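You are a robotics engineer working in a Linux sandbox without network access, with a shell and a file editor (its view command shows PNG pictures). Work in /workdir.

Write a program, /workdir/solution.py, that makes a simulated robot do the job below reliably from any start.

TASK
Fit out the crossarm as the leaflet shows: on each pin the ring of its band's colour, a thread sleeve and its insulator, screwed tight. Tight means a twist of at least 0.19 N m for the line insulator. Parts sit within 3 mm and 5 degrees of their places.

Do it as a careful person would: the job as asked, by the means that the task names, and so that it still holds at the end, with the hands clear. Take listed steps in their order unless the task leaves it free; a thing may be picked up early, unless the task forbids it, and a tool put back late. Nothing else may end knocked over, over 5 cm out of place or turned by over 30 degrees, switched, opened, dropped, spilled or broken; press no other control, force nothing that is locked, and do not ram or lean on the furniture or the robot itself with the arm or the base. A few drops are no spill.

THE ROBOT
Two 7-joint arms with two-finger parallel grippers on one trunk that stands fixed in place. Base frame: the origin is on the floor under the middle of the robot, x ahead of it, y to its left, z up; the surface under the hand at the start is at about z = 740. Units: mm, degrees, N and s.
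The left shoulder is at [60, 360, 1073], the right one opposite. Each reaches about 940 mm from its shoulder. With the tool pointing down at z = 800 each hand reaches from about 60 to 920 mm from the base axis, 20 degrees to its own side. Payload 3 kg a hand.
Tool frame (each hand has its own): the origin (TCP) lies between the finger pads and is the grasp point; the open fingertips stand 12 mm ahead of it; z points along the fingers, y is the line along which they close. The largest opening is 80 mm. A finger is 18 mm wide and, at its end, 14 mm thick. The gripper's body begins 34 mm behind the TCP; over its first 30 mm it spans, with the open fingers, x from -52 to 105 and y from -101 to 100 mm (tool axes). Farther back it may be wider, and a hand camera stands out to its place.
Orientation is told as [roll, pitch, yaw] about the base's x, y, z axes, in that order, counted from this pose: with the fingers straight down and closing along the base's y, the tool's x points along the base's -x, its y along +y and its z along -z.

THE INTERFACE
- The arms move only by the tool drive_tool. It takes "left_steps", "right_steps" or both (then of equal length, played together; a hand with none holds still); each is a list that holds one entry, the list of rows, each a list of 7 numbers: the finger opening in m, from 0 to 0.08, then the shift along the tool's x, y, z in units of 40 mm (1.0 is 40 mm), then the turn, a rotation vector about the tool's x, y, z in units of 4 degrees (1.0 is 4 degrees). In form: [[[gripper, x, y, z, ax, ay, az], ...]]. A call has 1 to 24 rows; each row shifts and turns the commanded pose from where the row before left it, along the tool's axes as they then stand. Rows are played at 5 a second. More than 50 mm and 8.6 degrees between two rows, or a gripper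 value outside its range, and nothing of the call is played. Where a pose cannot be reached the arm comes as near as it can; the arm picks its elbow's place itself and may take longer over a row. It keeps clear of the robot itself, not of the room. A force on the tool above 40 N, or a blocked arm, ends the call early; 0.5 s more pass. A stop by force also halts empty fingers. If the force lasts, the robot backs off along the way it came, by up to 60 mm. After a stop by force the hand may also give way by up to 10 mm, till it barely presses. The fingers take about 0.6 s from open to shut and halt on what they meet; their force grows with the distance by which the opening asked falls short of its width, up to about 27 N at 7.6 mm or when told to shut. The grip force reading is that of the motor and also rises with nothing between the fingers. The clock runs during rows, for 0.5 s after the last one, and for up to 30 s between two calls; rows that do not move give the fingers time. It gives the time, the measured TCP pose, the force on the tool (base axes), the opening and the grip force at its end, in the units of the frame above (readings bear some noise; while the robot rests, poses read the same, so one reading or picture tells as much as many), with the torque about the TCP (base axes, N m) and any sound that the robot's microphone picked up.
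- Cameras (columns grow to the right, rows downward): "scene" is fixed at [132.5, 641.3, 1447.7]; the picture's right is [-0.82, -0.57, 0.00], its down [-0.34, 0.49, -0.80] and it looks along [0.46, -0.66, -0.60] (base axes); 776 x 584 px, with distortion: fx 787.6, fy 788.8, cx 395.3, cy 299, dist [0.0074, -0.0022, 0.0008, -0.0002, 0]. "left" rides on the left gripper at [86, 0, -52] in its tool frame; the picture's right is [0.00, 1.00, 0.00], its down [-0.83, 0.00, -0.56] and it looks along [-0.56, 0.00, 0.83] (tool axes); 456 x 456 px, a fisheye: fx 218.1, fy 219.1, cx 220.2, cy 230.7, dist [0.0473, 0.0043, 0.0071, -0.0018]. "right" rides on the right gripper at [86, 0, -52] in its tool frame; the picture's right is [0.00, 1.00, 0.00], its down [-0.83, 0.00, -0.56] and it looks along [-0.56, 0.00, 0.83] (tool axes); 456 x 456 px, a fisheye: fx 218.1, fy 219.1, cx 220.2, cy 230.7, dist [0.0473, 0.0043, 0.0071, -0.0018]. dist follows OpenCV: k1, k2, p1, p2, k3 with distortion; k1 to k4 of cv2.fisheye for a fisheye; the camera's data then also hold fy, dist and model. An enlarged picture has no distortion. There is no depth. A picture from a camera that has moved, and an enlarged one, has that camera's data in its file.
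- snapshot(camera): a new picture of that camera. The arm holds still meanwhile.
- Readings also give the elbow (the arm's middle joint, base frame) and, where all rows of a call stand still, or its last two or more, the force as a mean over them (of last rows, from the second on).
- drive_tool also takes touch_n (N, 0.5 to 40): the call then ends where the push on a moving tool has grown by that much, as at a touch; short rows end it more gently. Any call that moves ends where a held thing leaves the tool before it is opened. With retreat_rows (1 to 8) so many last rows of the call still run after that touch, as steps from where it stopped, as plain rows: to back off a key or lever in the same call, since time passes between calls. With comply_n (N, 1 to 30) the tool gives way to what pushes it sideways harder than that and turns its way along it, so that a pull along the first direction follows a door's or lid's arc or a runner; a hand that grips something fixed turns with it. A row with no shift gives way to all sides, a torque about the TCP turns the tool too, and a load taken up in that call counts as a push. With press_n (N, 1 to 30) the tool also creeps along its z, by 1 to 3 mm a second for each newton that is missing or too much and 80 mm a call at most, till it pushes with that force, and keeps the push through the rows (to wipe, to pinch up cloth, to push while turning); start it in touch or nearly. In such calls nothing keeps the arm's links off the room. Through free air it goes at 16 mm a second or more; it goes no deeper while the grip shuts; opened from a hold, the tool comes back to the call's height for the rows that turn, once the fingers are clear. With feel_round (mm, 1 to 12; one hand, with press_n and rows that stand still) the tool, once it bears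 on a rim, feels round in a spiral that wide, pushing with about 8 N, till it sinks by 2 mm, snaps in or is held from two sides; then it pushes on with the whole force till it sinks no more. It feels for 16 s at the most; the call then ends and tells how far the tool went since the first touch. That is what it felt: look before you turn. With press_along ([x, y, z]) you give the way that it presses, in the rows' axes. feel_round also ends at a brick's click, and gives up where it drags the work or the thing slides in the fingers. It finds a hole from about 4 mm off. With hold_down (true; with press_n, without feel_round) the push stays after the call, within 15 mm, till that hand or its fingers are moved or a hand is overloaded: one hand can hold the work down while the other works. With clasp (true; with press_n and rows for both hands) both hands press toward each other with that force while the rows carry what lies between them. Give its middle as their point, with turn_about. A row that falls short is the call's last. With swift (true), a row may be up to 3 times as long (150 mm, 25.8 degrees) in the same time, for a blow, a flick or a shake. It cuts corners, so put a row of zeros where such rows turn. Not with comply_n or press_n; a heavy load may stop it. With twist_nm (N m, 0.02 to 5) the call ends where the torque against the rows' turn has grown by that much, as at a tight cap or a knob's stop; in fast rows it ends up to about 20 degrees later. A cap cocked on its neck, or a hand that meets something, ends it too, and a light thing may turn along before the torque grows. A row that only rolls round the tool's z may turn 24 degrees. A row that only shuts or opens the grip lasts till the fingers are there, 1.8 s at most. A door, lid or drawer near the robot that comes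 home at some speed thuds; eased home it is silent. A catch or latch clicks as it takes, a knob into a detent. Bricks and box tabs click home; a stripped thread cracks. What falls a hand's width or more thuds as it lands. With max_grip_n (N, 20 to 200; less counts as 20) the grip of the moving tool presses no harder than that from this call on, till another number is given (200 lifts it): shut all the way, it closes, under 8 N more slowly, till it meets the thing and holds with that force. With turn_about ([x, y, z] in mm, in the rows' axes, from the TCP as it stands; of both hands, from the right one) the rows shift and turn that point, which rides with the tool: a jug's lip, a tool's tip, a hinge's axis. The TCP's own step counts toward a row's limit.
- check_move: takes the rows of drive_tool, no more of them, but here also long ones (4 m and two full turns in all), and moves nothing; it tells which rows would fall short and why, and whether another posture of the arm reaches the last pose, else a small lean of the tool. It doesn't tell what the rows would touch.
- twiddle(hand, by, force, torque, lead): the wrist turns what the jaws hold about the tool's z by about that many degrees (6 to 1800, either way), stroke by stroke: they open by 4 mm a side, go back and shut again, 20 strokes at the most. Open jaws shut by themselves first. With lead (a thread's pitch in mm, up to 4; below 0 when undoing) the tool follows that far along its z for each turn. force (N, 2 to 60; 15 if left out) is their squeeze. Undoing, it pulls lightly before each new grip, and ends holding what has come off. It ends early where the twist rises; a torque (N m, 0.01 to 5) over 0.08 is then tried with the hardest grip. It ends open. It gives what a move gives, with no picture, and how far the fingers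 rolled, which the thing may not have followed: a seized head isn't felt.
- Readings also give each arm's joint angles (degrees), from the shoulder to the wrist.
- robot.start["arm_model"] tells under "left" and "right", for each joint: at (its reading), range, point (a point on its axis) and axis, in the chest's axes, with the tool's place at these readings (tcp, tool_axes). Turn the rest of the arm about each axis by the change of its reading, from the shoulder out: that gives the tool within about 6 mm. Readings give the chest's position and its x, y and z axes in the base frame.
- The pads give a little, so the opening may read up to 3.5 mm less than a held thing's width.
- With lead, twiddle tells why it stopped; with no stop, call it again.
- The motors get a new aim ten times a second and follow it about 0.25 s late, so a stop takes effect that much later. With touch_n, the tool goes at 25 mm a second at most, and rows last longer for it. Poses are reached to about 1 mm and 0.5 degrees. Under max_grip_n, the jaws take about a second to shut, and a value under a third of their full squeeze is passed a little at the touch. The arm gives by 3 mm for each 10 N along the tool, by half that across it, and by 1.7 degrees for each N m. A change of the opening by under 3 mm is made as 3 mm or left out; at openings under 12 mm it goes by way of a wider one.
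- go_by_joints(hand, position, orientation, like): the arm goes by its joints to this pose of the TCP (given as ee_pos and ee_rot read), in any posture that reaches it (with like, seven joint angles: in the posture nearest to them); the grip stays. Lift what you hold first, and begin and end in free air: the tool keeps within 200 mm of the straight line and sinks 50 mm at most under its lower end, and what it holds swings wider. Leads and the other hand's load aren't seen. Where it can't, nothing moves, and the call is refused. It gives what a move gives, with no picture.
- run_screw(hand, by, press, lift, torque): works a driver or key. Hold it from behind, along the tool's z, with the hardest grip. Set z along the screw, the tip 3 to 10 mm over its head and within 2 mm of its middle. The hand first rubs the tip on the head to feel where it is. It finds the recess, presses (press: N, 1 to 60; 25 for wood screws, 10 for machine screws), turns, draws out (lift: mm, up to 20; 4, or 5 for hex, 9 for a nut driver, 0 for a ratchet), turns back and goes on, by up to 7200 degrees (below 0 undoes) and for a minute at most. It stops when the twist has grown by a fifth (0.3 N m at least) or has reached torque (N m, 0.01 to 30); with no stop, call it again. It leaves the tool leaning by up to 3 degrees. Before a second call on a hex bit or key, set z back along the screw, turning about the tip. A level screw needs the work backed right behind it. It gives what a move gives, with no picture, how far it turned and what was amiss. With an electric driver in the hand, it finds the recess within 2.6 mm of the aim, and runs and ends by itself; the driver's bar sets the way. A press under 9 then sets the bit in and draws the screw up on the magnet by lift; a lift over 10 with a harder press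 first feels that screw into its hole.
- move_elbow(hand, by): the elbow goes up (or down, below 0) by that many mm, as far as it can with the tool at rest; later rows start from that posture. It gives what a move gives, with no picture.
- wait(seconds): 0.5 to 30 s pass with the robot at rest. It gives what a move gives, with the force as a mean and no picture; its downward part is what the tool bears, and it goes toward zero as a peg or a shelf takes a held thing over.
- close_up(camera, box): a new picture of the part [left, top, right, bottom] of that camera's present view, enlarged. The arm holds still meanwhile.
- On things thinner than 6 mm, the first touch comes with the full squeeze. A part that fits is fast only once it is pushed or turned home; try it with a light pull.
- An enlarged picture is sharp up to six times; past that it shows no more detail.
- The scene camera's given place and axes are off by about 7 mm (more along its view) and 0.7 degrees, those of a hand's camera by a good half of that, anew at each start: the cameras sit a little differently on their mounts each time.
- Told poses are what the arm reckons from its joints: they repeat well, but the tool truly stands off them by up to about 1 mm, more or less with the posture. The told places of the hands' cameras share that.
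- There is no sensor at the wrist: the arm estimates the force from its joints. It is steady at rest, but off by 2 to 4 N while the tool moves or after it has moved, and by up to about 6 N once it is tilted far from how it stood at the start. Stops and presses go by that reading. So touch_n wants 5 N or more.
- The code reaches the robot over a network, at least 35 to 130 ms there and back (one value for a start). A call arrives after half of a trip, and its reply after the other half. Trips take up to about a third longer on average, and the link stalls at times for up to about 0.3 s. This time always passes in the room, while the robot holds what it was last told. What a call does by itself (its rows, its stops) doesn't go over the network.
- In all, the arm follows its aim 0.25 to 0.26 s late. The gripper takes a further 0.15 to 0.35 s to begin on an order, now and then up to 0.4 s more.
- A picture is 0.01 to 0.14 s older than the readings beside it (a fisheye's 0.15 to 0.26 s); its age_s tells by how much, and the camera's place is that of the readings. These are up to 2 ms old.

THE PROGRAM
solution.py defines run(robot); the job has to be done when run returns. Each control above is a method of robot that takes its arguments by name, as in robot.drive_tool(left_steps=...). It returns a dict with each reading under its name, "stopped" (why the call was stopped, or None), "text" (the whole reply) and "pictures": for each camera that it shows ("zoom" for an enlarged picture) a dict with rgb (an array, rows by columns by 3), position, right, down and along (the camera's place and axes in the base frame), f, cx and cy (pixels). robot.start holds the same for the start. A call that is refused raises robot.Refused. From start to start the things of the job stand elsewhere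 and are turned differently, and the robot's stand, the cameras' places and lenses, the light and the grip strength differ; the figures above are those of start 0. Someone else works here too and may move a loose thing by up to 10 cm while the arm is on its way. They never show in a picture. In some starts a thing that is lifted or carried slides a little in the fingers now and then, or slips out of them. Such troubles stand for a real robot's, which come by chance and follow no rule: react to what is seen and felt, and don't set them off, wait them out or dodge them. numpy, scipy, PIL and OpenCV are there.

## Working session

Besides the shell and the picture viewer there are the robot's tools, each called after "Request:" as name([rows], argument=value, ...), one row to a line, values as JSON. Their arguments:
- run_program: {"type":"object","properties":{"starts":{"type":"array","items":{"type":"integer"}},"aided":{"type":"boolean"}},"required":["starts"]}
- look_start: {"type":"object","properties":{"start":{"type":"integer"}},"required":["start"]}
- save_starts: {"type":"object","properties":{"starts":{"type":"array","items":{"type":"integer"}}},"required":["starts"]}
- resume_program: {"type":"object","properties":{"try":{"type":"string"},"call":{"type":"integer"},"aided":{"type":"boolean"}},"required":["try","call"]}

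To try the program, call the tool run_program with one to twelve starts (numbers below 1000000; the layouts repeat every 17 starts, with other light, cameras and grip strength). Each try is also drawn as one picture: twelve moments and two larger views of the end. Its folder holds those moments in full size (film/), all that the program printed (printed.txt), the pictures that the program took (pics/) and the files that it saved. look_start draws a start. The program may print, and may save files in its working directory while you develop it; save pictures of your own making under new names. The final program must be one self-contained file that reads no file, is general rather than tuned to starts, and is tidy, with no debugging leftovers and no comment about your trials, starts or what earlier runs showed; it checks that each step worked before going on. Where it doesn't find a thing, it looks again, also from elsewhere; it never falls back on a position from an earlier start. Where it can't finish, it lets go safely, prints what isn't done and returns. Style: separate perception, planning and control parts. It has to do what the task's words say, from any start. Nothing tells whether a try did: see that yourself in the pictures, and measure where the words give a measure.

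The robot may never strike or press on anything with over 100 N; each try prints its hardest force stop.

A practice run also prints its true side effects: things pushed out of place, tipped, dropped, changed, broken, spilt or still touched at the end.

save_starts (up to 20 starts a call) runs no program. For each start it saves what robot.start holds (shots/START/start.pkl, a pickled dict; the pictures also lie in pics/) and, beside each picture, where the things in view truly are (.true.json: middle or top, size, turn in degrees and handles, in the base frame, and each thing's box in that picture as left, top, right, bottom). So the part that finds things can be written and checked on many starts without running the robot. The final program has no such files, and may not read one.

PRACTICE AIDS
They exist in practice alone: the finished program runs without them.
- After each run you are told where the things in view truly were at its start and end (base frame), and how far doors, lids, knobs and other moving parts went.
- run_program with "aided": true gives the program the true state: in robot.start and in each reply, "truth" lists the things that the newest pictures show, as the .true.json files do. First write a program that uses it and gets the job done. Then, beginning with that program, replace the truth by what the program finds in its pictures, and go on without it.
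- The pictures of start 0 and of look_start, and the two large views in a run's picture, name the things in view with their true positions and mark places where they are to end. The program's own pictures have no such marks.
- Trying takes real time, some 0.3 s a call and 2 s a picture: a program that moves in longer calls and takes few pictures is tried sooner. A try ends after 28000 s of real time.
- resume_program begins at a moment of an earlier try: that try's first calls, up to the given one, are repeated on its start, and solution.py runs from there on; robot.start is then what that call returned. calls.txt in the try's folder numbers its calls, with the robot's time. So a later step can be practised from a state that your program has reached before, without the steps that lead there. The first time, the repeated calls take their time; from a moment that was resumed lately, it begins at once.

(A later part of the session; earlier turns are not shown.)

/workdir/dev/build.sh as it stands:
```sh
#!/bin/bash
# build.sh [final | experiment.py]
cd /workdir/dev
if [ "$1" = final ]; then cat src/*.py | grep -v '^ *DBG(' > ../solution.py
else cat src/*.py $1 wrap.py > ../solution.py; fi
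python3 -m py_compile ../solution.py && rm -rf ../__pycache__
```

```bash
cd /workdir/dev; cat src/a_model.py src/b_view.py
```

```text
"""Fit out the crossarm: a ring, a thread sleeve and an insulator on each pin.

Parts of this file: the job's model, perception, planning, control, the job.
Units are mm, degrees, N and N m; places are in the base frame.
"""
import itertools
from dataclasses import dataclass, field, replace
from functools import cached_property, lru_cache

import cv2
import numpy as np
from scipy.optimize import least_squares
from scipy.spatial.transform import Rotation
from scipy.stats import qmc

# ============================================================================
# Model: what the leaflet asks for, and the shapes of the things and the hand
# ============================================================================

HANDS = ("left", "right")
BAND_COLOURS = ("yellow", "green", "red", "blue")
INSULATOR_FOR = {"yellow": "brown", "green": "brown", "red": "brown", "blue": "white"}
KIND_OF = {**dict.fromkeys(BAND_COLOURS, "ring"), "orange": "sleeve",
           "brown": "insulator", "white": "insulator"}
STEPS = ("ring", "sleeve", "insulator")

UP = np.array([0.0, 0.0, 1.0])
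TABLE_Z = 740.0
BAR_BOTTOM, BAR_TOP, NUT_TOP, PIN_STEP, PIN_TOP = TABLE_Z + np.array([12, 52, 58, 109, 140.0])
BAR_HALF_WIDTH, BAND_HALF_LENGTH, BAR_OVERHANG, PIN_SPACING = 20.0, 34.0, 45.0, 200.0
LEAFLET_HALF_WIDTH, LEAFLET_LEAN, LEAFLET_HEIGHT, LEAFLET_DEPTH = 210.0, 125.0, 265.0, 193.0

# Round parts as convex pieces, each a list of (radius, height over the foot).
PROFILE = {
    "ring": [[(17, 0), (18, 1), (18, 15), (17, 16)]],
    "sleeve": [[(10, 0), (10.4, 1), (10.4, 27), (9, 31)]],
    "insulator": [[(37, 0), (39.5, 4.5), (39, 16), (33, 33.5), (20, 46)],
                  [(20, 46), (20, 56)],
                  [(20, 56), (25, 61), (25, 72), (21, 80.5), (11, 85)]],
}
HEIGHT = {"ring": 16.0, "sleeve": 31.0, "insulator": 85.0}
RADIUS = {"ring": 18.0, "sleeve": 10.5, "insulator": 40.0}
GRIP_WIDTH = {"ring": 36.0, "sleeve": 21.0, "insulator": 50.0}
SEAT_Z = {"ring": NUT_TOP, "sleeve": PIN_TOP - 28.0, "insulator": PIN_TOP - 57.0}
RESTING_TILTS = {"ring": (0, 90), "sleeve": (0, 90, 180), "insulator": (0, 104, 180)}
RING_HOLE, THREAD_PITCH, THREAD_LENGTH = 9.0, 4.0, 12.0

TOOL_DOWN = np.diag([-1.0, 1.0, -1.0])
FINGER_TIP, PALM, CAMERA_IN_TOOL = 12.0, 34.0, (86.0, 0.0, -52.0)


def unit(vector):
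    return vector / np.linalg.norm(vector)


def turn(axis, degrees):
    return Rotation.from_rotvec(np.radians(degrees) * np.asarray(axis, float)).as_matrix()


def angle_between(a, b):
    return np.degrees(np.arccos(np.clip(unit(a) @ unit(b), -1, 1)))


def heading(degrees):
    return np.array([np.cos(np.radians(degrees)), np.sin(np.radians(degrees)), 0.0])


def bearing(vector):
    return np.degrees(np.arctan2(vector[1], vector[0]))


def wrap(degrees):
    return (degrees + 180.0) % 360.0 - 180.0


def at_height(point, z):
    return np.array([point[0], point[1], z], float)


def shortest_turn(a, b):
    """The least rotation that takes direction a to direction b."""
    axis = np.cross(a, b)
    if np.linalg.norm(axis) < 1e-9:
        return np.eye(3) if a @ b > 0 else turn(unit(np.cross(a, [0.6, 0.8, 0.1])), 180)
    return turn(unit(axis), angle_between(a, b))


@dataclass(frozen=True, eq=False)
class Pose:
    """A frame: its origin, and its axes as the columns of a matrix."""
    origin: np.ndarray
    axes: np.ndarray = field(default_factory=lambda: np.eye(3))

    def apply(self, points):
        return np.asarray(points, float) @ self.axes.T + self.origin

    def local(self, points):
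        return (np.asarray(points, float) - self.origin) @ self.axes

    def __matmul__(self, other):
        return Pose(self.apply(other.origin), self.axes @ other.axes)

    def inverse(self):
        return Pose(-self.origin @ self.axes, self.axes.T)

    def shifted(self, by):
        return Pose(self.origin + by, self.axes)

    def at_height(self, z):
        return Pose(at_height(self.origin, z), self.axes)

    @property
    def axis(self):
        return self.axes[:, 2]


def box_corners(low, high):
    return np.array(list(itertools.product(*zip(low, high))), float)


def lathe(profile, sides=48):
    a = np.linspace(0, 2 * np.pi, sides, endpoint=False)
    return np.vstack([np.c_[r * np.cos(a), r * np.sin(a), np.full(sides, z)] for r, z in profile])


SHAPE = {kind: [lathe(piece) for piece in pieces] for kind, pieces in PROFILE.items()}
NUT_SHAPE = lathe([(14.5, BAR_TOP - TABLE_Z), (14.5, NUT_TOP + 1.2 - TABLE_Z)], 6) @ turn(UP, 30)
PIN_SHAPE = [lathe([(r, z - TABLE_Z) for r, z in piece]) for piece in (
    [(8, NUT_TOP), (8, PIN_STEP), (6.5, PIN_STEP + 3)],
    [(6.5, PIN_STEP + 3), (6.5, PIN_TOP - 2), (5, PIN_TOP)])]


def finger_boxes(opening):
    """The fingers as boxes (low corner, high corner) in the tool frame."""
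    half = opening / 2
    one = [((-9, half, -6), (9, half + 14, FINGER_TIP)),
           ((-10, half + 5, -18), (10, half + 21, -6)),
           ((-11, half + 8, -PALM), (11, half + 27, -18))]
    return one + [((lo[0], -hi[1], lo[2]), (hi[0], -lo[1], hi[2])) for lo, hi in one]


BODY_BOXES = [((-20, -105, -85), (20, 105, -PALM)),      # palm
              ((-32, -105, -150), (32, 105, -85)),       # back of the hand
              ((-45, -45, -190), (45, 45, -105)),        # flange
              ((-53, -16, -86), (-20, 16, -44)),         # box beside the palm
              ((72, -13, -80), (98, 13, -48)),           # camera
              ((98, -13, -80), (106, 13, -59)),
              ((20, -6, -100), (72, 6, -68))]            # camera stalk


def resting(kind, place, tilt=0.0, direction=0.0):
    """A part's pose on the table: its middle over the place, its top tilted toward the direction."""
    axes = turn(UP, direction) @ turn([0, 1, 0], tilt)
    lowest = min((piece @ axes[2]).min() for piece in SHAPE[kind])
    return Pose(at_height(place - axes[:, 2] * HEIGHT[kind] / 2, TABLE_Z - lowest), axes)


@dataclass(eq=False)
class Part:
    """A loose part. Its frame has the origin at its foot and z along its axis."""
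    colour: str
    pose: Pose
    quality: float = 1.0

    @property
    def kind(self):
        return KIND_OF[self.colour]

    @property
    def middle(self):
        return self.pose.apply([0, 0, HEIGHT[self.kind] / 2])

    @property
    def lies(self):
        return abs(self.pose.axis[2]) < 0.7

    def pieces(self):
        return [self.pose.apply(piece) for piece in SHAPE[self.kind]]

    def reversed(self):
        return replace(self, pose=self.pose @ Pose(UP * HEIGHT[self.kind], turn([0, 1, 0], 180)))


@dataclass(eq=False)
class Pin:
    """A pin. Its frame lies on the table under it, with x along the crossarm."""
    colour: str
    pose: Pose
    seen_by: dict = field(default_factory=dict)
    mounted: list = field(default_factory=list)     # the kinds of part that were put on it
    done: list = field(default_factory=list)        # those that were then found to sit right

    def place(self, hand=None):
        """Where the pin stands as that hand reckons it."""
        return self.seen_by.get(hand, self.pose).origin

    def colour_for(self, kind):
        return {"ring": self.colour, "sleeve": "orange", "insulator": INSULATOR_FOR[self.colour]}[kind]

    def pieces(self):
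        on_pin = [piece + UP * (SEAT_Z[kind] - TABLE_Z) for kind in self.mounted for piece in SHAPE[kind]]
        return [self.pose.apply(piece) for piece in [NUT_SHAPE, *PIN_SHAPE, *on_pin]]


@dataclass(eq=False)
class Bench:
    """All that is known to be on the table."""
    pins: list
    leaflet: Pose = None
    parts: list = field(default_factory=list)

    @property
    def bar(self):
        """The crossarm's frame: on the table under its middle, x along it."""
        ends = self.pins[0].pose.origin, self.pins[-1].pose.origin
        return Pose(at_height(np.mean(ends, 0), TABLE_Z), turn(UP, bearing(ends[1] - ends[0])))

    def bar_boxes(self):
        """The crossarm's tube and its two feet, in its own frame."""
        half = 1.5 * PIN_SPACING + BAR_OVERHANG
        boxes = [((-half, -BAR_HALF_WIDTH, BAR_BOTTOM - TABLE_Z), (half, BAR_HALF_WIDTH, BAR_TOP - TABLE_Z))]
        for x in (-PIN_SPACING, PIN_SPACING):
            boxes += [((x - 24, -42, 0), (x + 24, 42, 16)), ((x - 16, -26, 0), (x + 16, 26, 42))]
        return boxes

    def fixed_pieces(self, but=None):
        pieces = [self.bar.apply(box_corners(*box)) for box in self.bar_boxes()]
        pieces += [piece for pin in self.pins if pin is not but for piece in pin.pieces()]
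        if self.leaflet is not None:
            levels = np.linspace(0, 1, 23)
            for pair in zip(levels, levels[1:]):
                pieces.append(self.leaflet.apply(
                    [(x, y, share * LEAFLET_HEIGHT) for y in (-LEAFLET_HALF_WIDTH, LEAFLET_HALF_WIDTH) for share in pair
                     for x in (share * LEAFLET_LEAN, LEAFLET_DEPTH + share * (LEAFLET_LEAN - LEAFLET_DEPTH))]))
        return pieces

    def pieces(self, *but):
        """The convex pieces of all things but these pins and parts."""
        pin = next((thing for thing in but if thing in self.pins), None)
        return self.fixed_pieces(pin) + [piece for part in self.parts if part not in but for piece in part.pieces()]

    def still_loose(self, colour):
        """How many parts of a colour are not fitted yet."""
        return sum(pin.colour_for(KIND_OF[colour]) == colour and KIND_OF[colour] not in pin.done for pin in self.pins)


# ============================================================================
# Perception
# ============================================================================

def ramp(value, zero, one):
    return np.clip((value - zero) / (one - zero), 0, 1)


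# How much a pixel looks like a material, from 0 to 1. a is log(red / green),
# b is log(green / blue) and v is log(brightness), all relative to the table.
LOOKS_LIKE = {
    "yellow": lambda a, b, v: np.minimum(ramp(b, 0.15, 0.5), ramp(np.abs(a) - 0.15 * b, 0.2, 0.08)),
    "green": lambda a, b, v: np.minimum(ramp(a, -0.13, -0.35), ramp(b, -0.2, -0.05)),
    "blue": lambda a, b, v: ramp(b + 0.4 * a, -0.35, -0.6) * (a < 0.05) * (b < -0.3),
    "red": lambda a, b, v: np.minimum(ramp(a, 0.15, 0.45), np.maximum(
        ramp(b - 0.45 * a, -0.2, -0.3), ramp(v + 0.3 * a, -0.25, -0.1) * (b < 0.03))),
    "orange": lambda a, b, v: np.minimum.reduce([ramp(a - 0.15 * b, 0.08, 0.26), ramp(b, 0.05, 0.2), np.maximum(
        ramp(v + 1.2 * a, 0.15, 0.35), ramp(b, 0.45, 0.6))]),
    "brown": lambda a, b, v: np.minimum.reduce([ramp(a, 0.1, 0.26), ramp(v + 1.2 * a, 0.45, 0.25),
                                                ramp(b, 0.65, 0.5), ramp(b - 0.45 * a, -0.35, -0.25)]),
    "white": lambda a, b, v: np.minimum.reduce([ramp(b + 0.2 * np.maximum(v, -0.4), -0.03, -0.11),
                                                ramp(b, -0.45, -0.35), ramp(np.abs(a + 0.04), 0.2, 0.12),
                                                ramp(v, -1.0, -0.75)]),
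    "table": lambda a, b, v: np.minimum.reduce([ramp(np.abs(b + 0.1 * np.maximum(v, -0.5)), 0.12, 0.06),
                                                ramp(np.abs(a - 0.01), 0.12, 0.07), ramp(v, -0.9, -0.6)]),
}


def sample(image, pixels):
    """Bilinear look-up at an array of (column, row)."""
    flat = np.asarray(pixels, np.float32).reshape(-1, 2)
    if not len(flat):
        return np.zeros(np.shape(pixels)[:-1] + image.shape[2:], image.dtype)
    rows = np.resize(flat, (-(-len(flat) // 512), 512, 2))
    out = cv2.remap(image, rows, None, cv2.INTER_LINEAR, borderMode=cv2.BORDER_REPLICATE)
    return out.reshape(-1, *image.shape[2:])[:len(flat)].reshape(np.shape(pixels)[:-1] + image.shape[2:])


class View:
    """A picture with its camera. mount corrects where the camera sits (shift, turn)."""

    def __init__(self, picture, tool=None, opening=0.0, mount=np.zeros(6), table_colour=None):
        self.picture, self.tool, self.opening = picture, tool, opening
        self.rgb = picture["rgb"]
        self.size = np.array(self.rgb.shape[1::-1])
        self.fisheye = picture.get("model") == "fisheye"
        self.focal = np.array([picture["f"], picture.get("fy", picture["f"])])
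        self.centre = np.array([picture["cx"], picture["cy"]])
        axes = np.array([picture["right"], picture["down"], picture["along"]], float).T
        self.told = Pose(np.array(picture["position"], float), Rotation.from_matrix(axes).as_matrix())
        self.set_mount(mount)
        self._looks = {}
        self.table_colour = self._measure_table() if table_colour is None else table_colour

    def set_mount(self, mount):
        self.camera = self.told @ Pose(mount[:3], Rotation.from_rotvec(mount[3:], degrees=True).as_matrix())

    def _bend(self, angle):
        k = self.picture["dist"]
        return angle * (1 + k[0] * angle ** 2 + k[1] * angle ** 4 + k[2] * angle ** 6 + k[3] * angle ** 8)

    def project(self, points):
        seen = self.camera.local(points)
        if self.fisheye:
            off = np.maximum(np.hypot(seen[..., 0], seen[..., 1]), 1e-9)
            scale = self._bend(np.minimum(np.arctan2(off, seen[..., 2]), 1.7)) / off
        else:
            scale = 1 / np.maximum(seen[..., 2], 1.0)
        return seen[..., :2] * scale[..., None] * self.focal + self.centre

    def on_level(self, pixels, z):
        """Where the rays of these pixels meet the level z."""
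        flat = (np.asarray(pixels, float) - self.centre) / self.focal
        if self.fisheye:
            off = np.maximum(np.linalg.norm(flat, axis=-1, keepdims=True), 1e-9)
            angles = np.linspace(0, 1.5, 300)
            flat = flat * np.tan(np.interp(off, self._bend(angles), angles)) / off
        rays = np.concatenate([flat, np.ones_like(flat[..., :1])], -1) @ self.camera.axes.T
        return self.camera.origin + rays * (z - self.camera.origin[2]) / np.minimum(rays[..., 2:], -1e-3)

    def pixels_per_mm(self, point):
        return self.focal[0] / np.linalg.norm(point - self.camera.origin)

    @cached_property
    def smooth(self):
        return cv2.GaussianBlur(self.rgb.astype(np.float32), (0, 0), 0.6 if "model" in self.picture else 1.0)

    @cached_property
    def _log_colour(self):
        logs = np.log(self.smooth + 6)
        return np.stack([logs[..., 0] - logs[..., 1], logs[..., 1] - logs[..., 2], logs.max(-1)], -1)

    @cached_property
    def chroma(self):
        return np.ptp(np.log(self.smooth + 6), axis=-1)

    def _measure_table(self):
        """The table's colour, as the commonest beige where the table should be."""
        grid = np.mgrid[250:900:12, -550:550:12].reshape(2, -1).T
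        pixels = self.project(np.c_[grid, np.full(len(grid), TABLE_Z)])
        colours = sample(self._log_colour, pixels[self.shows(pixels)])
        beige = colours[(np.abs(colours[:, 0] - 0.11) < 0.17) & (np.abs(colours[:, 1] - 0.28) < 0.2)]
        if len(beige) < 50:
            return np.array([0.11, 0.27, 5.0])
        bright = beige[beige[:, 2] > np.percentile(beige[:, 2], 25)]
        return np.median(bright[bright[:, 1] > np.percentile(bright[:, 1], 25)], 0)

    def looks_like(self, material):
        if material not in self._looks:
            relative = np.moveaxis(self._log_colour - self.table_colour, -1, 0)
            self._looks[material] = LOOKS_LIKE[material](*relative).astype(np.float32)
        return self._looks[material]

    def hull(self, piece):
        """The outline of a convex piece; long edges bend in a fisheye, so they are divided."""
        if self.fisheye and len(piece) <= 12:
            t = np.linspace(0, 1, 13)[:, None, None, None]
            piece = (piece[:, None] * t + piece[None] * (1 - t)).reshape(-1, 3)
        if not self.fisheye:
            piece = self._in_front(piece)
        if len(piece) < 3:
            return np.zeros((0, 2), np.float32)
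        return cv2.convexHull(np.clip(self.project(piece), -2e4, 2e4).astype(np.float32))[:, 0]

    def _in_front(self, piece, near=15.0):
        """The part of a convex piece that lies before the camera."""
        depth = self.camera.local(piece)[:, 2] - near
        before, behind = depth > 0, depth <= 0
        if not behind.any() or len(piece) > 12:
            return piece[before]
        share = depth[before, None] / (depth[before, None] - depth[None, behind])
        cuts = piece[before, None] + share[..., None] * (piece[None, behind] - piece[before, None])
        return np.vstack([piece[before], cuts.reshape(-1, 3)])

    def silhouette(self, pieces, grow=0):
        mask = np.zeros(self.rgb.shape[:2], np.uint8)
        for piece in pieces:
            for slab in self._slabs(piece):
                hull = self.hull(slab)
                if len(hull):
                    cv2.fillConvexPoly(mask, np.round(hull * 8).astype(np.int32), 1, shift=3)
        if grow:
            mask = cv2.dilate(mask, cv2.getStructuringElement(cv2.MORPH_ELLIPSE, (2 * grow + 1,) * 2))
        return mask > 0

    def _slabs(self, piece):
        """A long prism looks concave in a fisheye: cut it into short ones."""
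        if not self.fisheye or len(piece) not in (6, 8):
            return [piece]
        one, other = np.split(piece, 2)
        cuts = [one + t * (other - one) for t in np.linspace(0, 1, 2 + int(np.linalg.norm(other[0] - one[0]) / 60))]
        return [np.vstack(pair) for pair in zip(cuts, cuts[1:])]

    @cached_property
    def blind(self):
        """Pixels outside the lens's circle or covered by the camera's own hand."""
        mask = np.zeros(self.rgb.shape[:2], bool)
        if self.fisheye:
            rows, columns = np.indices(mask.shape)
            mask |= np.hypot(columns - self.centre[0], rows - self.centre[1]) > 1.19 * self.focal[0]
        if self.tool is not None:
            boxes = finger_boxes(self.opening) + [((-19, y, -60), (19, y + 34, -PALM)) for y in range(-102, 102, 34)]
            mask |= self.silhouette([self.tool.apply(box_corners(*box)) for box in boxes], grow=4)
        return mask

    def shows(self, pixels, hidden=None):
        hidden = self.blind if hidden is None else hidden | self.blind
        index = np.round(np.clip(pixels, 0, self.size - 1)).astype(int)
        return np.all((pixels >= 1) & (pixels <= self.size - 2), -1) & ~hidden[index[..., 1], index[..., 0]]

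    def share(self, material, points, hidden=None):
        """How much the visible ones of these points look like the material, and how many are visible."""
        pixels = self.project(points)
        visible = self.shows(pixels, hidden)
        total = (sample(self.looks_like(material), pixels) * visible).sum(-1)
        return total / np.maximum(visible.sum(-1), 1), visible.mean(-1)


def level_grid(xs, ys, z):
    x, y = np.meshgrid(xs, ys, indexing="ij")
    return np.stack([x, y, np.full(x.shape, z)], -1)


def level_map(views, material, grid):
    """How much each point of a grid looks like the material, as a mean over the views."""
    total, count = np.zeros(grid.shape[:-1]), np.zeros(grid.shape[:-1])
    for view in views:
        pixels = view.project(grid)
        weight = view.shows(pixels) * (np.linalg.norm(grid - view.camera.origin, axis=-1) / 400) ** -3
        total += weight * sample(view.looks_like(material), pixels)
        count += weight
    return (total / np.maximum(count, 0.15)).astype(np.float32)


def peaks(score, grid, count, least, apart):
    """The highest spots of a score over a grid, as (point, score), at least so many cells apart."""
    score, found = score.copy(), []
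    while len(found) < count and score.max() > least:
        i, j = np.unravel_index(score.argmax(), score.shape)
        near = np.s_[max(i - apart // 2, 0):i + apart // 2 + 1, max(j - apart // 2, 0):j + apart // 2 + 1]
        weight = np.maximum(score[near] - 0.7 * score[i, j], 0)[..., None]
        found.append(((grid[near] * weight).sum((0, 1)) / weight.sum(), score[i, j]))
        cv2.circle(score, (int(j), int(i)), apart, 0, -1)
    return found


def find_pins(views):
    """The four pins, in their order along the crossarm, from its coloured bands; or None."""
    grid = level_grid(np.arange(250, 1000, 4.0), np.arange(-750, 750, 4.0), BAR_TOP)
    options = []
    for colour in BAND_COLOURS:
        seen = level_map(views, colour, grid)
        score = cv2.blur(seen, (17, 11)) - cv2.blur(seen, (35, 35))
        options.append([(colour, *peak) for peak in peaks(score, grid, 6, 0.2, 12)])
    best, best_cost = None, np.inf
    for bands in itertools.product(*options):
        points = np.array([point for _, point, _ in bands])
        middle = points.mean(0)
        along = np.linalg.svd(points - middle)[2][0]
        along *= -1 if along[1] > 0 else 1
        order = np.argsort(points @ along)
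        ideal = middle + (np.arange(4)[:, None] - 1.5) * PIN_SPACING * along
        misfit = np.linalg.norm(points[order] - ideal, axis=1).max()
        cost = misfit - 20 * sum(score for _, _, score in bands)
        if misfit < 20 and cost < best_cost:
            best_cost = cost
            best = [Pin(bands[k][0], Pose(at_height(point, TABLE_Z), turn(UP, bearing(along))))
                    for k, point in zip(order, ideal)]
    return best


def find_leaflet(views, bar):
    """The leaflet's frame (middle of its front foot, x toward its back); or None."""
    away = bar.axes[:, 1] * np.sign(bar.axes[0, 1])
    across = np.linspace(-1, 1, 15) * (LEAFLET_HALF_WIDTH - 6)
    paper = np.array([(LEAFLET_LEAN * z / LEAFLET_HEIGHT, y, z) for z in (6, 14, 45) for y in across])
    around = np.array([(x, y, 0) for x in (-7, -16) for y in across]
                      + [(x, side * (LEAFLET_HALF_WIDTH + gap), 0)
                         for x in (-4, 4) for side in (-1, 1) for gap in (6, 14, 22)])
    facing = [view for view in views if np.linalg.norm((view.camera.origin - bar.origin)[:2]) < 300]
    centre, best = np.array([230.0, 0, 0]), 0.0
    for spans, steps in (((140, 220, 16), (8, 20, 4)), ((8, 20, 4), (2, 4, 1))):
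        tries = centre + np.array(list(itertools.product(
            *[np.arange(-span, span + 1, step) for span, step in zip(spans, steps)])))
        origins = bar.origin + tries[:, :1] * away + tries[:, 1:2] * bar.axes[:, 0]
        axes = Rotation.from_euler("z", bearing(away) + tries[:, 2:], degrees=True).as_matrix()
        score, count = np.zeros(len(tries)), np.zeros(len(tries))
        for view in facing:
            white, seen = view.share("white", origins[:, None] + paper @ axes.transpose(0, 2, 1))
            beside, _ = view.share("white", origins[:, None] + around @ axes.transpose(0, 2, 1))
            score += seen * (white - beside)
            count += seen
        score /= np.maximum(count, 1.0)
        k = score.argmax()
        centre, best, pose = tries[k], score[k], Pose(origins[k], axes[k])
    return pose if best > 0.35 else None
```

```bash
cd /workdir/dev; cat src/c_edges.py wrap.py rp.py t9.py t20.py
```

```text
def outline(view, pose, shape, count=90):
    """Points on the silhouette of a shape, in its own frame, and their outward normals in the picture."""
    pieces = [pose.apply(piece) for piece in shape]
    points, normals = [], []
    for piece, placed in zip(shape, pieces):
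        pixels = view.project(placed)
        loop = cv2.convexHull(pixels.astype(np.float32), returnPoints=False)[:, 0]
        loop = np.append(loop, loop[0])
        sides = np.diff(pixels[loop], axis=0)
        lengths = np.maximum(np.linalg.norm(sides, axis=1), 1e-9)
        at = (np.arange(count) + 0.5) * lengths.sum() / count
        k = np.minimum(np.searchsorted(np.cumsum(lengths), at), len(lengths) - 1)
        short = ((np.cumsum(lengths)[k] - at) / lengths[k])[:, None]
        points.append(piece[loop[k]] * short + piece[loop[k + 1]] * (1 - short))
        normals.append(sides[k, ::-1] * [1, -1] / lengths[k, None])
    points, normals = np.vstack(points), np.vstack(normals)
    if len(shape) == 1:
        return points, normals
    outer = view.shows(view.project(pose.apply(points)) + 2 * normals, view.silhouette(pieces))
    return points[outer], normals[outer]


@dataclass(eq=False)
class Edges:
    """Points on a thing's outline, in its own frame, and where one view shows them."""
    view: View
    points: np.ndarray
    normals: np.ndarray
    found: np.ndarray
    scale: float
    sought: int

    def misses(self, pose):
        """By how many mm the thing's outline would miss these edges in that pose."""
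        return ((self.view.project(pose.apply(self.points)) - self.found) * self.normals).sum(1) / self.scale


def best_shift(view, pixels, normals, material, reach, depth, hidden=None):
    """The shift within reach at which the material lies inside an outline and ends at it."""
    steps = np.linspace(-reach, reach, 2 * int(reach / depth * 1.5) + 3)
    shifts = np.stack(np.meshgrid(steps, steps), -1).reshape(-1, 1, 2)
    inner, outer = pixels + shifts - depth * normals, pixels + shifts + depth * normals
    contrast = sample(view.looks_like(material), inner) - sample(view.looks_like(material), outer)
    visible = view.shows(inner, hidden) & view.shows(outer, hidden)
    return shifts[(contrast * visible).sum(1).argmax(), 0]


def trace(view, pose, points, normals, reach, material=None, hidden=None, search=0.0):
    """Seek the edges within reach mm of an outline, after shifting it by up to search mm as a whole."""
    pixels, scale = view.project(pose.apply(points)), view.pixels_per_mm(pose.apply(points).mean(0))
    if search:
        pixels = pixels + best_shift(view, pixels, normals, material, search * scale, max(2 * scale, 1.5), hidden)
    gap, reach = max(0.5 * scale, 2.0), max(reach * scale, 2.0)
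    visible = view.shows(pixels + gap * normals, hidden) & view.shows(pixels - gap * normals, hidden)
    pixels, points, normals = pixels[visible], points[visible], normals[visible]
    offsets = np.arange(-reach, reach + 0.25, 0.5)
    lines, across = pixels[:, None] + offsets[:, None] * normals[:, None], normals[:, None]
    strength = np.linalg.norm(sample(view.smooth, lines + across) - sample(view.smooth, lines - across), axis=-1)
    if material:
        looks = view.looks_like(material)
        strength *= ramp(sample(looks, lines - gap * across) - sample(looks, lines + gap * across), 0.05, 0.4)
    peak, top = strength.argmax(1), strength.max(1, keepdims=True, initial=1e-6)
    weight = np.maximum(strength - 0.6 * top, 0) * (np.abs(np.arange(len(offsets)) - peak[:, None]) <= 4)
    offset = (weight @ offsets) / np.maximum(weight.sum(1), 1e-9)
    good = (top[:, 0] > 5) & (peak > 0) & (peak < len(offsets) - 1)
    return Edges(view, points[good], normals[good], (pixels + offset[:, None] * normals)[good], scale, len(points))


def fit(misses, spread, start, slack):
    """Robust least squares. spread is how far each unknown is expected to lie from zero."""
    def residuals(unknowns):
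        miss = misses(unknowns)
        return np.r_[miss / np.sqrt(slack ** 2 + np.abs(miss) * slack + 0.25 * miss ** 2), unknowns / spread]
    return least_squares(residuals, start, x_scale=spread, max_nfev=30).x


def band_outline(view, pin_pose):
    """The ends of a pin's band, and the side of it that is turned away from the camera."""
    top, far = BAR_TOP - TABLE_Z, -np.sign(pin_pose.local(view.camera.origin)[1])
    ends = [((end * BAND_HALF_LENGTH, y, top), (end, 0, 0)) for end in (-1, 1) for y in np.linspace(-15, 15, 16)]
    side = [((x, far * (BAR_HALF_WIDTH - 0.6), top - 0.6), (0, far, 0)) for x in np.linspace(-31, 31, 32)]
    points, outward = np.array(ends + side).transpose(1, 0, 2)
    pixels = view.project(pin_pose.apply(points))
    along = view.project(pin_pose.apply(points + np.cross(outward, UP))) - pixels
    normals = along[:, ::-1] * [1, -1] / np.linalg.norm(along, axis=1, keepdims=True)
    outer = view.project(pin_pose.apply(points + outward)) - pixels
    return points, normals * np.sign((normals * outer).sum(1, keepdims=True))


def trace_pin(view, pin, pose, reach, search):
    """The edges of a bare pin's band and, once its place is nearly known, of its nut and shank."""
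    steel = [pose.apply(piece) for piece in [NUT_SHAPE, *PIN_SHAPE]]
    scale = view.pixels_per_mm(at_height(pose.origin, BAR_TOP))
    hidden = None if search else view.silhouette(steel, grow=int(reach * scale))
    edges = [trace(view, pose, *band_outline(view, pose), reach, pin.colour, hidden, search)]
    if not search:
        edges.append(trace(view, pose, *outline(view, pose, [NUT_SHAPE, *PIN_SHAPE], 60), reach))
    return edges


def calibrate(looks, mount):
    """Fit a hand camera's mount and the pins' places to close views, given as (view, pin).

    Returns the mount, each pin's pose as this hand reckons it, and the share of the edges that agree.
    """
    pins = list(dict.fromkeys(pin for _, pin in looks))

    def placed(unknowns):
        for view, _ in looks:
            view.set_mount(unknowns[:6])
        return {pin: pin.pose @ Pose(at_height(shift, 0), turn(UP, unknowns[6]))
                for pin, shift in zip(pins, unknowns[7:].reshape(-1, 2))}

    def misses(unknowns):
        poses = placed(unknowns)
        return np.concatenate([edges.misses(poses[pin]) for pin, edges in traced])

    spread = np.r_[[1.5] * 3, [0.15] * 3, 1.0, [10.0] * 2 * len(pins)]
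    unknowns = np.r_[mount, np.zeros(1 + 2 * len(pins))]
    for reach, search, slack in ((3, 22, 1.0), (3, 5, 0.6), (2, 0, 0.4), (1.2, 0, 0.3)):
        poses = placed(unknowns)
        traced = [(pin, edges) for view, pin in looks for edges in trace_pin(view, pin, poses[pin], reach, search)]
        unknowns = fit(misses, spread, unknowns, slack)
    agree = (np.abs(misses(unknowns)) < 0.6).sum() / max(sum(edges.sought for _, edges in traced), 1)
    DBG("calibrate", unknowns, agree)
    return unknowns[:6], placed(unknowns), agree




# ---- development wrapper
import pickle as _pk, sys as _sys, time as _time, traceback as _tb
class _Logged:
    def __init__(s, robot):
        s._r = robot; s.start = robot.start; s.Refused = robot.Refused; s.log = [("start", {}, s._slim(robot.start))]
    def _slim(s, r):
        r = dict(r); r["pictures"] = {c: {k: v for k, v in p.items() if k != "rgb"} for c, p in r.get("pictures", {}).items()}; return r
    def __getattr__(s, name):
        def f(**k):
            try: r = getattr(s._r, name)(**k)
            except s.Refused as e:
                s.log.append((name, k, {"refused": str(e)})); raise
            s.log.append((name, k, s._slim(r))); return r
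        return f
_run = run
_L = None
def DBG(*a):
    _f.write("[%d] " % (len(_L.log) - 1) + " ".join(str(np.round(x, 2)) if isinstance(x, (np.ndarray, float, np.floating)) else str(x) for x in a) + "\n"); _f.flush()
def run(robot):
    global _L, _f
    _L = _Logged(robot); _f = open("debug.txt", "w")
    try: _run(_L)
    finally: _pk.dump(_L.log, open("calls.pkl", "wb"))
def TRUE(point, kind=""):
    th = [t for t in _L.log[-1][2].get("truth", []) if kind in t["name"]]
    if not th: return "T:-"
    t = min(th, key=lambda t: np.linalg.norm(np.array(t["centre"]) - point))
    return "T:%s/%s" % (np.round(np.array(t["centre"]) - point, 1).tolist(), t["tilt"])
import glob,pickle,time,sys,os
from mont import mont
from truth import truth
def DBG(*a): pass
def TRUE(*a): pass
for f in sorted(glob.glob('/workdir/dev/src/*.py')): exec(compile(open(f).read(),f,'exec'))
np.set_printoptions(precision=3,suppress=True,linewidth=170)
def rot(rpy): return Rotation.from_euler('xyz',rpy,degrees=True).as_matrix()@TOOL_DOWN
def calls(d):
    log=pickle.load(open(d+'/calls.pkl','rb'))
    files={}
    for f in sorted(glob.glob(d+'/pics/*.png'),key=lambda f:int(os.path.basename(f).split('_')[0])): files.setdefault(f[:-4].split('_')[-1],[]).append(f)
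    for i,(n,k,r) in enumerate(log):
        for c,p in r.get('pictures',{}).items():
            p['file']=files[c].pop(0); p['rgb']=cv2.imread(p['file'])[...,::-1].copy()
    return log
def views_of(d,mounts=None):
    out={};tc={}
    for i,(n,k,r) in enumerate(calls(d)):
        if 'left_ee_pos' in r: last=r
        if n in('snapshot','close_up') and k['camera']!='scene':
            h=k['camera'];p=list(r['pictures'].values())[0]
            v=View(p,Pose(np.array(last[h+'_ee_pos']),rot(last[h+'_ee_rot'])),last[h+'_grip_width'],mounts[h] if mounts else np.zeros(6),tc.get(h) if n=='close_up' else None)
            tc[h]=v.table_colour; v.hand=h; v.call=i; out[i]=v
    return out
COL={'yellow':(0,255,255),'green':(0,255,0),'blue':(255,0,0),'red':(0,0,255),'orange':(0,140,255),'brown':(20,50,120),'white':(255,255,255),'table':(60,90,90)}
def classes(v):
    o=np.zeros_like(v.rgb)
    for k in list(COL)[::-1]: o[v.looks_like(k)>.5]=COL[k]
    return o
def bgr(v): return v.rgb[...,::-1].copy()
def draw(im,v,pieces,col=(255,0,255)):
    cv2.drawContours(im,cv2.findContours(v.silhouette(pieces).astype(np.uint8),cv2.RETR_LIST,1)[0],-1,col,1); return im
import re
def mounts_of(d):
    t=open(d+'/debug.txt').read()
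    ms=re.findall(r'calibrate \[([^\]]*)\]',t)
    ms=[np.array(m.split(),float)[:6] for m in ms]
    return {'right':ms[0],'left':ms[-1]}
def dbg(d,key):
    return [(int(l[1:l.index(']')]),l.strip()) for l in open(d+'/debug.txt') if l.startswith('[') and l.split(' ',1)[1].startswith(key)]
def holds(name):
    for o in pickle.load(open('/workdir/dev/holds_%s.pkl'%name,'rb')):
        p,a,b,w,m,tc=o['view']; yield {**o,'view':View(p,Pose(a,b),w,m,tc),'hold':Pose(*o['hold'])}
from rp import *
BAR={2:(620,20),0:(570,-30),3:(570,70),5:(670,-130),9:(670,-30),12:(620,120),14:(570,70),8:(620,120),10:(570,-30),11:(620,-80),13:(620,120),15:(620,20),16:(570,-30),1:(570,120),6:(620,20),7:(620,-30)}
def bench_of(s):
    T=truth(s); x,y=BAR[s]
    pins=[Pin(c,Pose(np.array([x,y+300-200*i,740.]),turn(UP,-90))) for i,c in enumerate(BAND_COLOURS)]
    for p in pins:
        for h in HANDS:
            if strain(h,tool_pose(at_height(p.place(),ABOVE_PIN+90),middle_yaw(h,p.place())))<np.inf: p.seen_by[h]=p.pose
    b=Bench(pins); cols={'phase ring':list(BAND_COLOURS),'thread sleeve':['orange']*4}
    ins=['brown']*3+['white']
    for t in T:
        if t['name']=='leaflet': b.leaflet=Pose(np.array([t['centre'][0]-96,t['centre'][1],740.]))
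        elif t['name'] in cols or 'insulator' in t['name']:
            c=cols.get(t['name'],ins).pop(0); b.parts.append(Part(c,resting(KIND_OF[c],np.array(t['centre']))))
    return b
def simulate(b,verbose=False):
    out=[]
    for kind in STEPS:
        for pin in b.pins:
            for go in range(5):
                if kind in pin.done: break
                moves=next((m for p in candidates(b,pin,kind) for m in plans(b,p,pin) if m),None)
                if moves is None: out.append('FAIL'); break
                g=moves[0]
                out.append('%s%.0f/%.0f/%.0f%s'%(g.hand[0],g.cost,angle_between(g.grip.axis,-UP),angle_between(g.release.axis,-UP),'' if g.pin else 'R'+g.part.colour[0]+'E'*int(g.by_its_ends)))
                b.parts.remove(g.part)
                if g.pin: pin.mounted.append(kind); pin.done.append(kind)
                else: b.parts.append(settled(g))
    return out
for s in BAR if __name__=="__main__" else []:
    t0=time.time(); print(s,' '.join(simulate(bench_of(s))),round(time.time()-t0,1))
import pickle,sys,numpy as np
log=pickle.load(open('/workdir/runs/'+sys.argv[1]+'/calls.pkl','rb'))
a,b=int(sys.argv[2]),int(sys.argv[3])
for i in range(a,b+1):
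    n,k,r=log[i]
    if n in('close_up','snapshot','check_move'): continue
    h='right' if 'right_steps' in k or k.get('hand')=='right' or k.get('camera')=='right' else 'left'
    p=np.array(r.get(h+'_ee_pos'))
    t=[(x['name'].split()[-1][:3],x['centre'],x['tilt']) for x in r.get('truth',[]) if np.linalg.norm(np.array(x['centre'][:2])-p[:2])<30 and ('ring' not in x['name'] or len(sys.argv)>4)]
    print(i,n[:5],{x:y for x,y in k.items() if 'steps' not in x and x!='hand'} or '',*p,r.get(h+'_ee_rot'),r.get(h+'_grip_width'),r.get(h+'_contact_force'),r.get(h+'_moment'),(r.get('stopped') or '')[:20],[l for l in r.get('text','').split('\n') if 'sound' in l or 'heard' in l] or '',t)
```

```bash
cd /workdir/dev; ./build.sh; time python3 t9.py; tail -60 ../runs/032_start48/debug.txt | cut -c1-230
```

```text
2 l7/10/10 l0/0/0 r2/0/0 r0/0/0 l8/10/10 l1/0/0 l0/0/0 r2/0/0 l0/0/0 r0/0/0 r0/0/0 l0/0/0Rw r0/0/0 17.1
0 l1/0/0 l0/0/0 l0/0/0 r0/0/0 l14/50/50 l2/10/10 r4/10/10 r0/0/0 l0/0/0 r0/0/0 l0/0/0 r7/20/20 15.6
3 l0/0/0 l2/10/10 l0/0/0 r0/0/0 l0/0/0 l2/0/0 r0/0/0 r0/0/0 l0/0/0 r0/0/0 r0/0/0 l0/0/0Rw r0/0/0 20.0
5 l0/0/0 l5/20/20 r0/0/0 r0/0/0 l5/30/30 l0/0/0 r2/10/10 r0/0/0 l1/10/10 r0/0/0 r0/0/0 r4/10/10 13.0
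9 l0/0/0 r7/20/20 r7/30/30 r4/20/20 l2/0/0 l0/0/0 r6/10/10 r7/0/0 l1/10/10 l1/0/0Rw r1/0/0 r1/0/0 r0/0/0 10.6
12 l2/0/0 l0/0/0 l3/20/20 r2/10/10 l6/30/30 l7/20/20 l0/0/0 l2/10/10 l0/0/0 l0/0/0 r0/0/0 l2/10/10 14.0
14 l2/10/10 l2/10/10 l9/30/30 r0/0/0 l0/0/0 l5/20/20 l0/0/0 r6/10/10 l0/0/0 r0/0/0 r2/10/10 r3/10/10 15.4
8 l9/3/3Ry l6/1/1 l0/0/0 l4/20/20 r0/0/0 l4/20/20 l7/30/30 l0/0/0 r1/0/0 l0/0/0 l0/0/0 l0/0/0 l2/10/10 14.1
10 l4/10/10 l1/0/0 r1/0/0 r0/0/0 l6/10/10 r8/10/10 r0/0/0 r4/10/10 l0/0/0 r0/0/0 r0/0/0 l0/0/0Rw r0/0/0 16.6
11 l20/22/22 l0/0/0 r0/0/0 r0/0/0 r11/30/30Ro l0/0/0 r0/0/0 r3/20/20 r6/30/30 l0/0/0 r0/0/0 r0/0/0 l7/30/30Rw r0/0/0 17.3
13 l4/10/10 l1/0/0 r4/10/10 l4/10/10 l1/0/0 l0/0/0 r4/10/10 r4/10/10 l0/0/0 l0/0/0 r1/0/0 l2/10/10 11.3
15 l0/0/0 r0/0/0 r2/0/0 l5/2/2Rb r8/0/0 l2/10/10 r0/0/0 r0/0/0 r0/0/0 l1/0/0 r0/0/0 r0/0/0 r12/9/9 17.9
16 l0/0/0 l4/10/10 l0/0/0 r4/10/10 l1/0/0 r0/0/0 l0/0/0 r0/0/0 l0/0/0 l0/0/0 r0/0/0 l0/0/0Rw r0/0/0 17.3
1 l0/0/0 l4/10/10 l1/0/0 l2/10/10 l0/0/0 l3/20/20 r2/0/0 r0/0/0 l1/10/10 l0/0/0 r0/0/0 r1/0/0 13.4
6 l0/0/0 l4/10/10 r1/0/0 r6/30/30 l0/0/0 l7/20/20 r0/0/0 r0/0/0 l0/0/0 r0/0/0 r0/0/0 l0/0/0Rw r0/0/0 17.9
7 l0/0/0 l0/0/0 l1/0/0 r0/0/0 l15/3/3 l0/0/0 r0/0/0 r2/10/10 l0/0/0 l0/0/0 r0/0/0 l0/0/0Rw r0/0/0 16.7
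[197] hold orange 0.52 [ 2.98 -0.7  -0.77] 6 MOVED T:[-1.1, -2.8, 1.6]/10 0
[199] fit held 0.57 0.61
[199] hold orange 0.52 [0. 0. 0.] 0  T:[0.1, -0.5, 0.0]/4 0
[201] lowered sleeve 7.87 [ 0.9 -0.6 -0.9]
[202] felt sleeve 1.33 [ 0.8 -0.1  0.2]
[203] clings [ 5.2 -4.4  0.7]
[209] on pin q 0.14
[209] on pin sleeve None T:[-7.9, 1.0, 53.5]/2
[211] on pin q 0.11
[211] on pin sleeve None T:[-4.9, -7.0, 53.5]/1
[213] on pin q 0.08
[213] on pin sleeve None T:[4.1, -10.0, 53.5]/1
[213] TROUBLE work_on ['blue', 'sleeve'] the sleeve is not on the pin 
[220] TROUBLE work_on ['blue', 'sleeve'] the orange sleeve is no longer where it was 
[227] TROUBLE work_on ['blue', 'sleeve'] the orange sleeve is no longer where it was 
[231] TROUBLE work_on ['blue', 'sleeve'] the orange sleeve is no longer where it was 
[235] TROUBLE work_on ['blue', 'sleeve'] the orange sleeve is no longer where it was 
[255] TROUBLE work_on ['blue', 'sleeve'] no orange sleeve was found that can be taken 
[258] TROUBLE work_on ['blue', 'sleeve'] the orange sleeve is no longer where it was 
[277] TROUBLE work_on ['blue', 'sleeve'] no orange sleeve was found that can be taken 
[280] examine orange [0. 0. 0.] [ 818.44 -283.45  755.5 ] 0.0 T:[21.6, 52.5, 26.5]/0
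[282] examine2 [ 818.44 -283.45  755.5 ] [0. 0. 1.] 0.0 T:[21.6, 52.5, 26.5]/0
[282] TROUBLE work_on ['blue', 'sleeve'] what looked like the orange sleeve is something else 
[302] TROUBLE work_on ['blue', 'sleeve'] no orange sleeve was found that can be taken 
[304] TROUBLE work_on ['blue', 'sleeve'] the orange sleeve is no longer where it was 
[308] TROUBLE work_on ['blue', 'sleeve'] the orange sleeve is no longer where it was 
[315] examine brown [-0.32  1.68  0.  ] [725.56 433.81 782.5 ] 0.89 T:[-0.6, 0.2, -0.5]/0
[321] pick left brown 2.25 49.3 [ 0.04 -0.01  0.2 ] 0 0 pin  T:[-0.6, 0.2, 0.5]/0
[323] fit held 0.68 0.68
[323] hold brown 0.89 [0. 0. 0.] 0  T:[0.1, -0.3, 0.2]/0 0
[328] lowered insulator 0.1 [-0.6 -1.  -4.7]
[332] on pin q 0.76
[332] on pin insulator 12.0 T:[-0.4, -0.2, 12.5]/0
[335] twiddle ['time_s: 628.2', 'stops so far: 1, the hardest at 40 N', 'fingers rolled: 1040.0', 'strokes: 7'] [570.9 370.3 892.3]
[337] twiddle ['time_s: 654.3', 'stops so far: 1, the hardest at 40 N', 'fingers rolled: 31.0', 'strokes: 2', 'stopped: the twist at the wrist rose to the torque asked for'] [571.3 370.1 891.8]
[341] on pin q 0.79
[341] on pin insulator 0.5 T:[-0.4, -0.2, 0.5]/0
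[345] examine brown [3.6  1.94 0.  ] [ 679.92 -111.92  782.5 ] 0.87 T:[0.1, -0.1, -0.5]/0
[350] pick right brown 2.25 49.9 [-0.12 -0.28  0.1 ] 0 0 pin  T:[1.1, 0.9, 0.5]/1
[352] fit held 0.47 0.43
[352] hold brown 0.87 [0. 0. 0.] 0  T:[1.3, 1.3, 0.8]/2 0
[354] lowered insulator 21.1 [-1.7 -2.8 -4.1]
[355] felt insulator -0.4 [6.9 8.3 0.7]
[361] on pin q 0.86
[361] on pin insulator 12.0 T:[-0.4, 0.3, 12.5]/0
[366] twiddle ['time_s: 787.6', 'stops so far: 1, the hardest at 40 N', 'fingers rolled: 1080.0', 'strokes: 7'] [570.5 170.3 890.1]
[368] twiddle ['time_s: 811.7', 'stops so far: 1, the hardest at 40 N', 'fingers rolled: 1.0', 'strokes: 2', 'stopped: the twist at the wrist rose to the torque asked for'] [570.6 169.8 889.9]
[372] on pin q 0.82
[372] on pin insulator -1.5 T:[-0.4, 0.3, 0.5]/0
[376] examine brown [3.93 1.19 0.  ] [ 840.17 -231.18  782.5 ] 0.92 T:[-0.2, 0.2, -0.5]/0
[381] pick right brown 4.37 49.5 [-0.7   0.25 -0.2 ] 10 10 pin  T:[-0.2, 0.2, 0.5]/0
[383] fit held 0.7 0.67
[383] hold brown 0.92 [0. 0. 0.] 0  T:[0.6, -0.5, -0.3]/0 0
[385] lowered insulator 0.8 [ 1.1 -0.7 -3.3]
[389] on pin q 0.77
[389] on pin insulator 11.5 T:[0.6, -0.6, 12.5]/0
[392] twiddle ['time_s: 913.8', 'stops so far: 1, the hardest at 40 N', 'fingers rolled: 1050.0', 'strokes: 7'] [569.6 -29.9 888.3]
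[394] twiddle ['time_s: 938.9', 'stops so far: 1, the hardest at 40 N', 'fingers rolled: 11.0', 'strokes: 2', 'stopped: the twist at the wrist rose to the torque asked for'] [569.5 -29.6 888. ]
[398] on pin q 0.81
[398] on pin insulator -1.0 T:[0.6, -0.6, 0.5]/0
real	4m10.361s
user	3m53.980s
sys	0m6.139s
```

```bash
cd /workdir/dev; grep -n "" ../runs/032_start52/debug.txt | tail -60 | cut -c1-330
```

```text
61:[200] bore 0.9 0.8 0.6
62:[208] pick right orange 0.83 20.6 [ 0.43 -0.24  0.9 ] 0 0 pin  T:[-0.2, -0.7, 0.5]/0
63:[210] fit held 0.59 0.61
64:[210] hold orange 1.0 [0. 0. 0.] 0  T:[-0.4, 0.1, -0.0]/0 0
65:[211] lowered sleeve -0.2 [0.8 0.8 1.3]
66:[216] on pin q 0.84
67:[216] on pin sleeve -0.5 T:[-0.5, -0.2, -0.5]/0
68:[220] examine brown [ 1.15 -1.63  0.  ] [836.11 462.36 782.5 ] 0.91 T:[-0.1, -0.4, -0.5]/0
69:[225] pick left brown 3.73 49.2 [ 0.1  0.2 -0.1] 10 10 pin  T:[-0.1, -0.4, 0.5]/0
70:[227] fit held 0.66 0.67
71:[227] hold brown 0.91 [0. 0. 0.] 0  T:[-0.3, 0.1, 0.5]/0 0
72:[229] lowered insulator 0.4 [-0.1  0.8 -3.6]
73:[233] on pin q 0.8
74:[233] on pin insulator 11.5 T:[-0.5, 0.2, 12.5]/0
75:[236] twiddle ['time_s: 478.4', 'fingers rolled: 1050.0', 'strokes: 7'] [570.3 420.  890.1]
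76:[238] twiddle ['time_s: 503.5', 'fingers rolled: 21.0', 'strokes: 2', 'stopped: the twist at the wrist rose to the torque asked for'] [570.5 420.  889.6]
77:[242] on pin q 0.76
78:[242] on pin insulator 0.0 T:[-0.5, 0.2, 0.5]/0
79:[245] examine brown [-1.32  0.07  0.  ] [370.23 -96.61 782.5 ] 0.9 T:[-1.2, 0.6, -0.5]/0
80:[249] pick left brown 2.24 49.9 [-0.33  0.01  0.  ] 0 0 pin  T:[-1.2, 0.6, 0.5]/0
81:[250] TROUBLE work_on ['green', 'insulator'] the left arm was stopped: stopped in row 6 (left hand): the held thing left the tool; the commanded pose is now the measured one 
82:[257] examine brown [-13.3    4.85   0.  ] [ 286.06 -143.22  782.5 ] 0.18 T:[-19.1, -5.8, -10.5]/104
83:[259] examine2 [ 268.04 -149.78  771.43] [-0.86 -0.45 -0.24] 0.98 T:[-1.0, 0.8, 0.6]/104
84:[260] check 12 left hand would fall short: row 3, 4, 5, 6, 7, 8 (row 3: the arm would meet the other arm; short by 12.0 mm and 28.0 degrees; another posture of the arm reaches the last pose)
85:[261] check 9 left hand would fall short: row 2, 3 (row 2: the arm would meet the other arm; short by 11.0 mm and 11.0 degrees; another posture of the arm reaches the last pose)
86:[261] no move 2
87:[266] examine brown [-1.51  2.27  0.  ] [ 763.99 -238.24  782.5 ] 0.96 T:[0.0, 0.2, -0.5]/0
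88:[272] pick right brown 3.72 49.3 [-0.25  0.05  0.1 ] 10 10 pin  T:[0.0, 0.2, 0.5]/0
89:[274] fit held 0.61 0.65
90:[274] hold brown 0.96 [0. 0. 0.] 0  T:[0.5, 0.9, 0.5]/1 0
91:[279] lowered insulator 0.51 [ 0.  -0.6 -3.1]
92:[285] on pin q 0.85
93:[285] on pin insulator 12.5 T:[-1.0, 0.4, 12.5]/0
94:[291] twiddle ['time_s: 657.7', 'fingers rolled: 1050.0', 'strokes: 7'] [570.6 219.7 892.1]
95:[293] twiddle ['time_s: 686.4', 'fingers rolled: 51.0', 'strokes: 3', 'stopped: the twist at the wrist rose to the torque asked for'] [570.1 220.6 892.5]
96:[297] on pin q 0.82
97:[297] on pin insulator 0.5 T:[-1.0, 0.4, 0.5]/0
98:[316] TROUBLE work_on ['red', 'insulator'] no brown insulator was found that can be taken 
99:[334] TROUBLE work_on ['red', 'insulator'] no brown insulator was found that can be taken 
100:[352] TROUBLE work_on ['red', 'insulator'] no brown insulator was found that can be taken 
101:[355] examine white [1.89 0.81 0.  ] [357.82 339.33 782.5 ] 1.0 T:[0.2, -0.3, -0.5]/0
102:[360] pick right white 2.81 49.8 [ 0.08  0.07 -1.  ] 0 0 pin  T:[0.2, -0.3, 0.5]/0
103:[362] fit held 0.38 0.38
104:[362] hold white 1.0 [0. 0. 0.] 0  T:[-0.6, 0.3, 0.2]/0 0
105:[368] lowered insulator 0.6 [-0.2  1.1 -3.3]
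106:[372] on pin q 0.64
107:[372] on pin insulator 12.0 T:[-0.5, -0.2, 12.5]/0
108:[375] twiddle ['time_s: 879.8', 'fingers rolled: 1050.0', 'strokes: 7'] [ 570.3 -180.4  890.1]
109:[377] twiddle ['time_s: 904.3', 'fingers rolled: 21.0', 'strokes: 2', 'stopped: the twist at the wrist rose to the torque asked for'] [ 570.1 -180.6  890.2]
110:[381] on pin q 0.62
111:[381] on pin insulator 0.0 T:[-0.5, -0.2, 0.5]/0
112:[400] TROUBLE work_on ['red', 'insulator'] no brown insulator was found that can be taken 
113:[418] TROUBLE work_on ['red', 'insulator'] no brown insulator was found that can be taken 
114:[436] TROUBLE work_on ['red', 'insulator'] no brown insulator was found that can be taken 
115:[455] TROUBLE work_on ['red', 'insulator'] no brown insulator was found that can be taken 
116:[473] TROUBLE work_on ['red', 'insulator'] no brown insulator was found that can be taken 
117:[492] TROUBLE work_on ['red', 'insulator'] no brown insulator was found that can be taken 
118:[510] TROUBLE work_on ['red', 'insulator'] no brown insulator was found that can be taken 
119:[528] TROUBLE work_on ['red', 'insulator'] no brown insulator was found that can be taken 
120:[547] TROUBLE work_on ['red', 'insulator'] no brown insulator was found that can be taken 
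```

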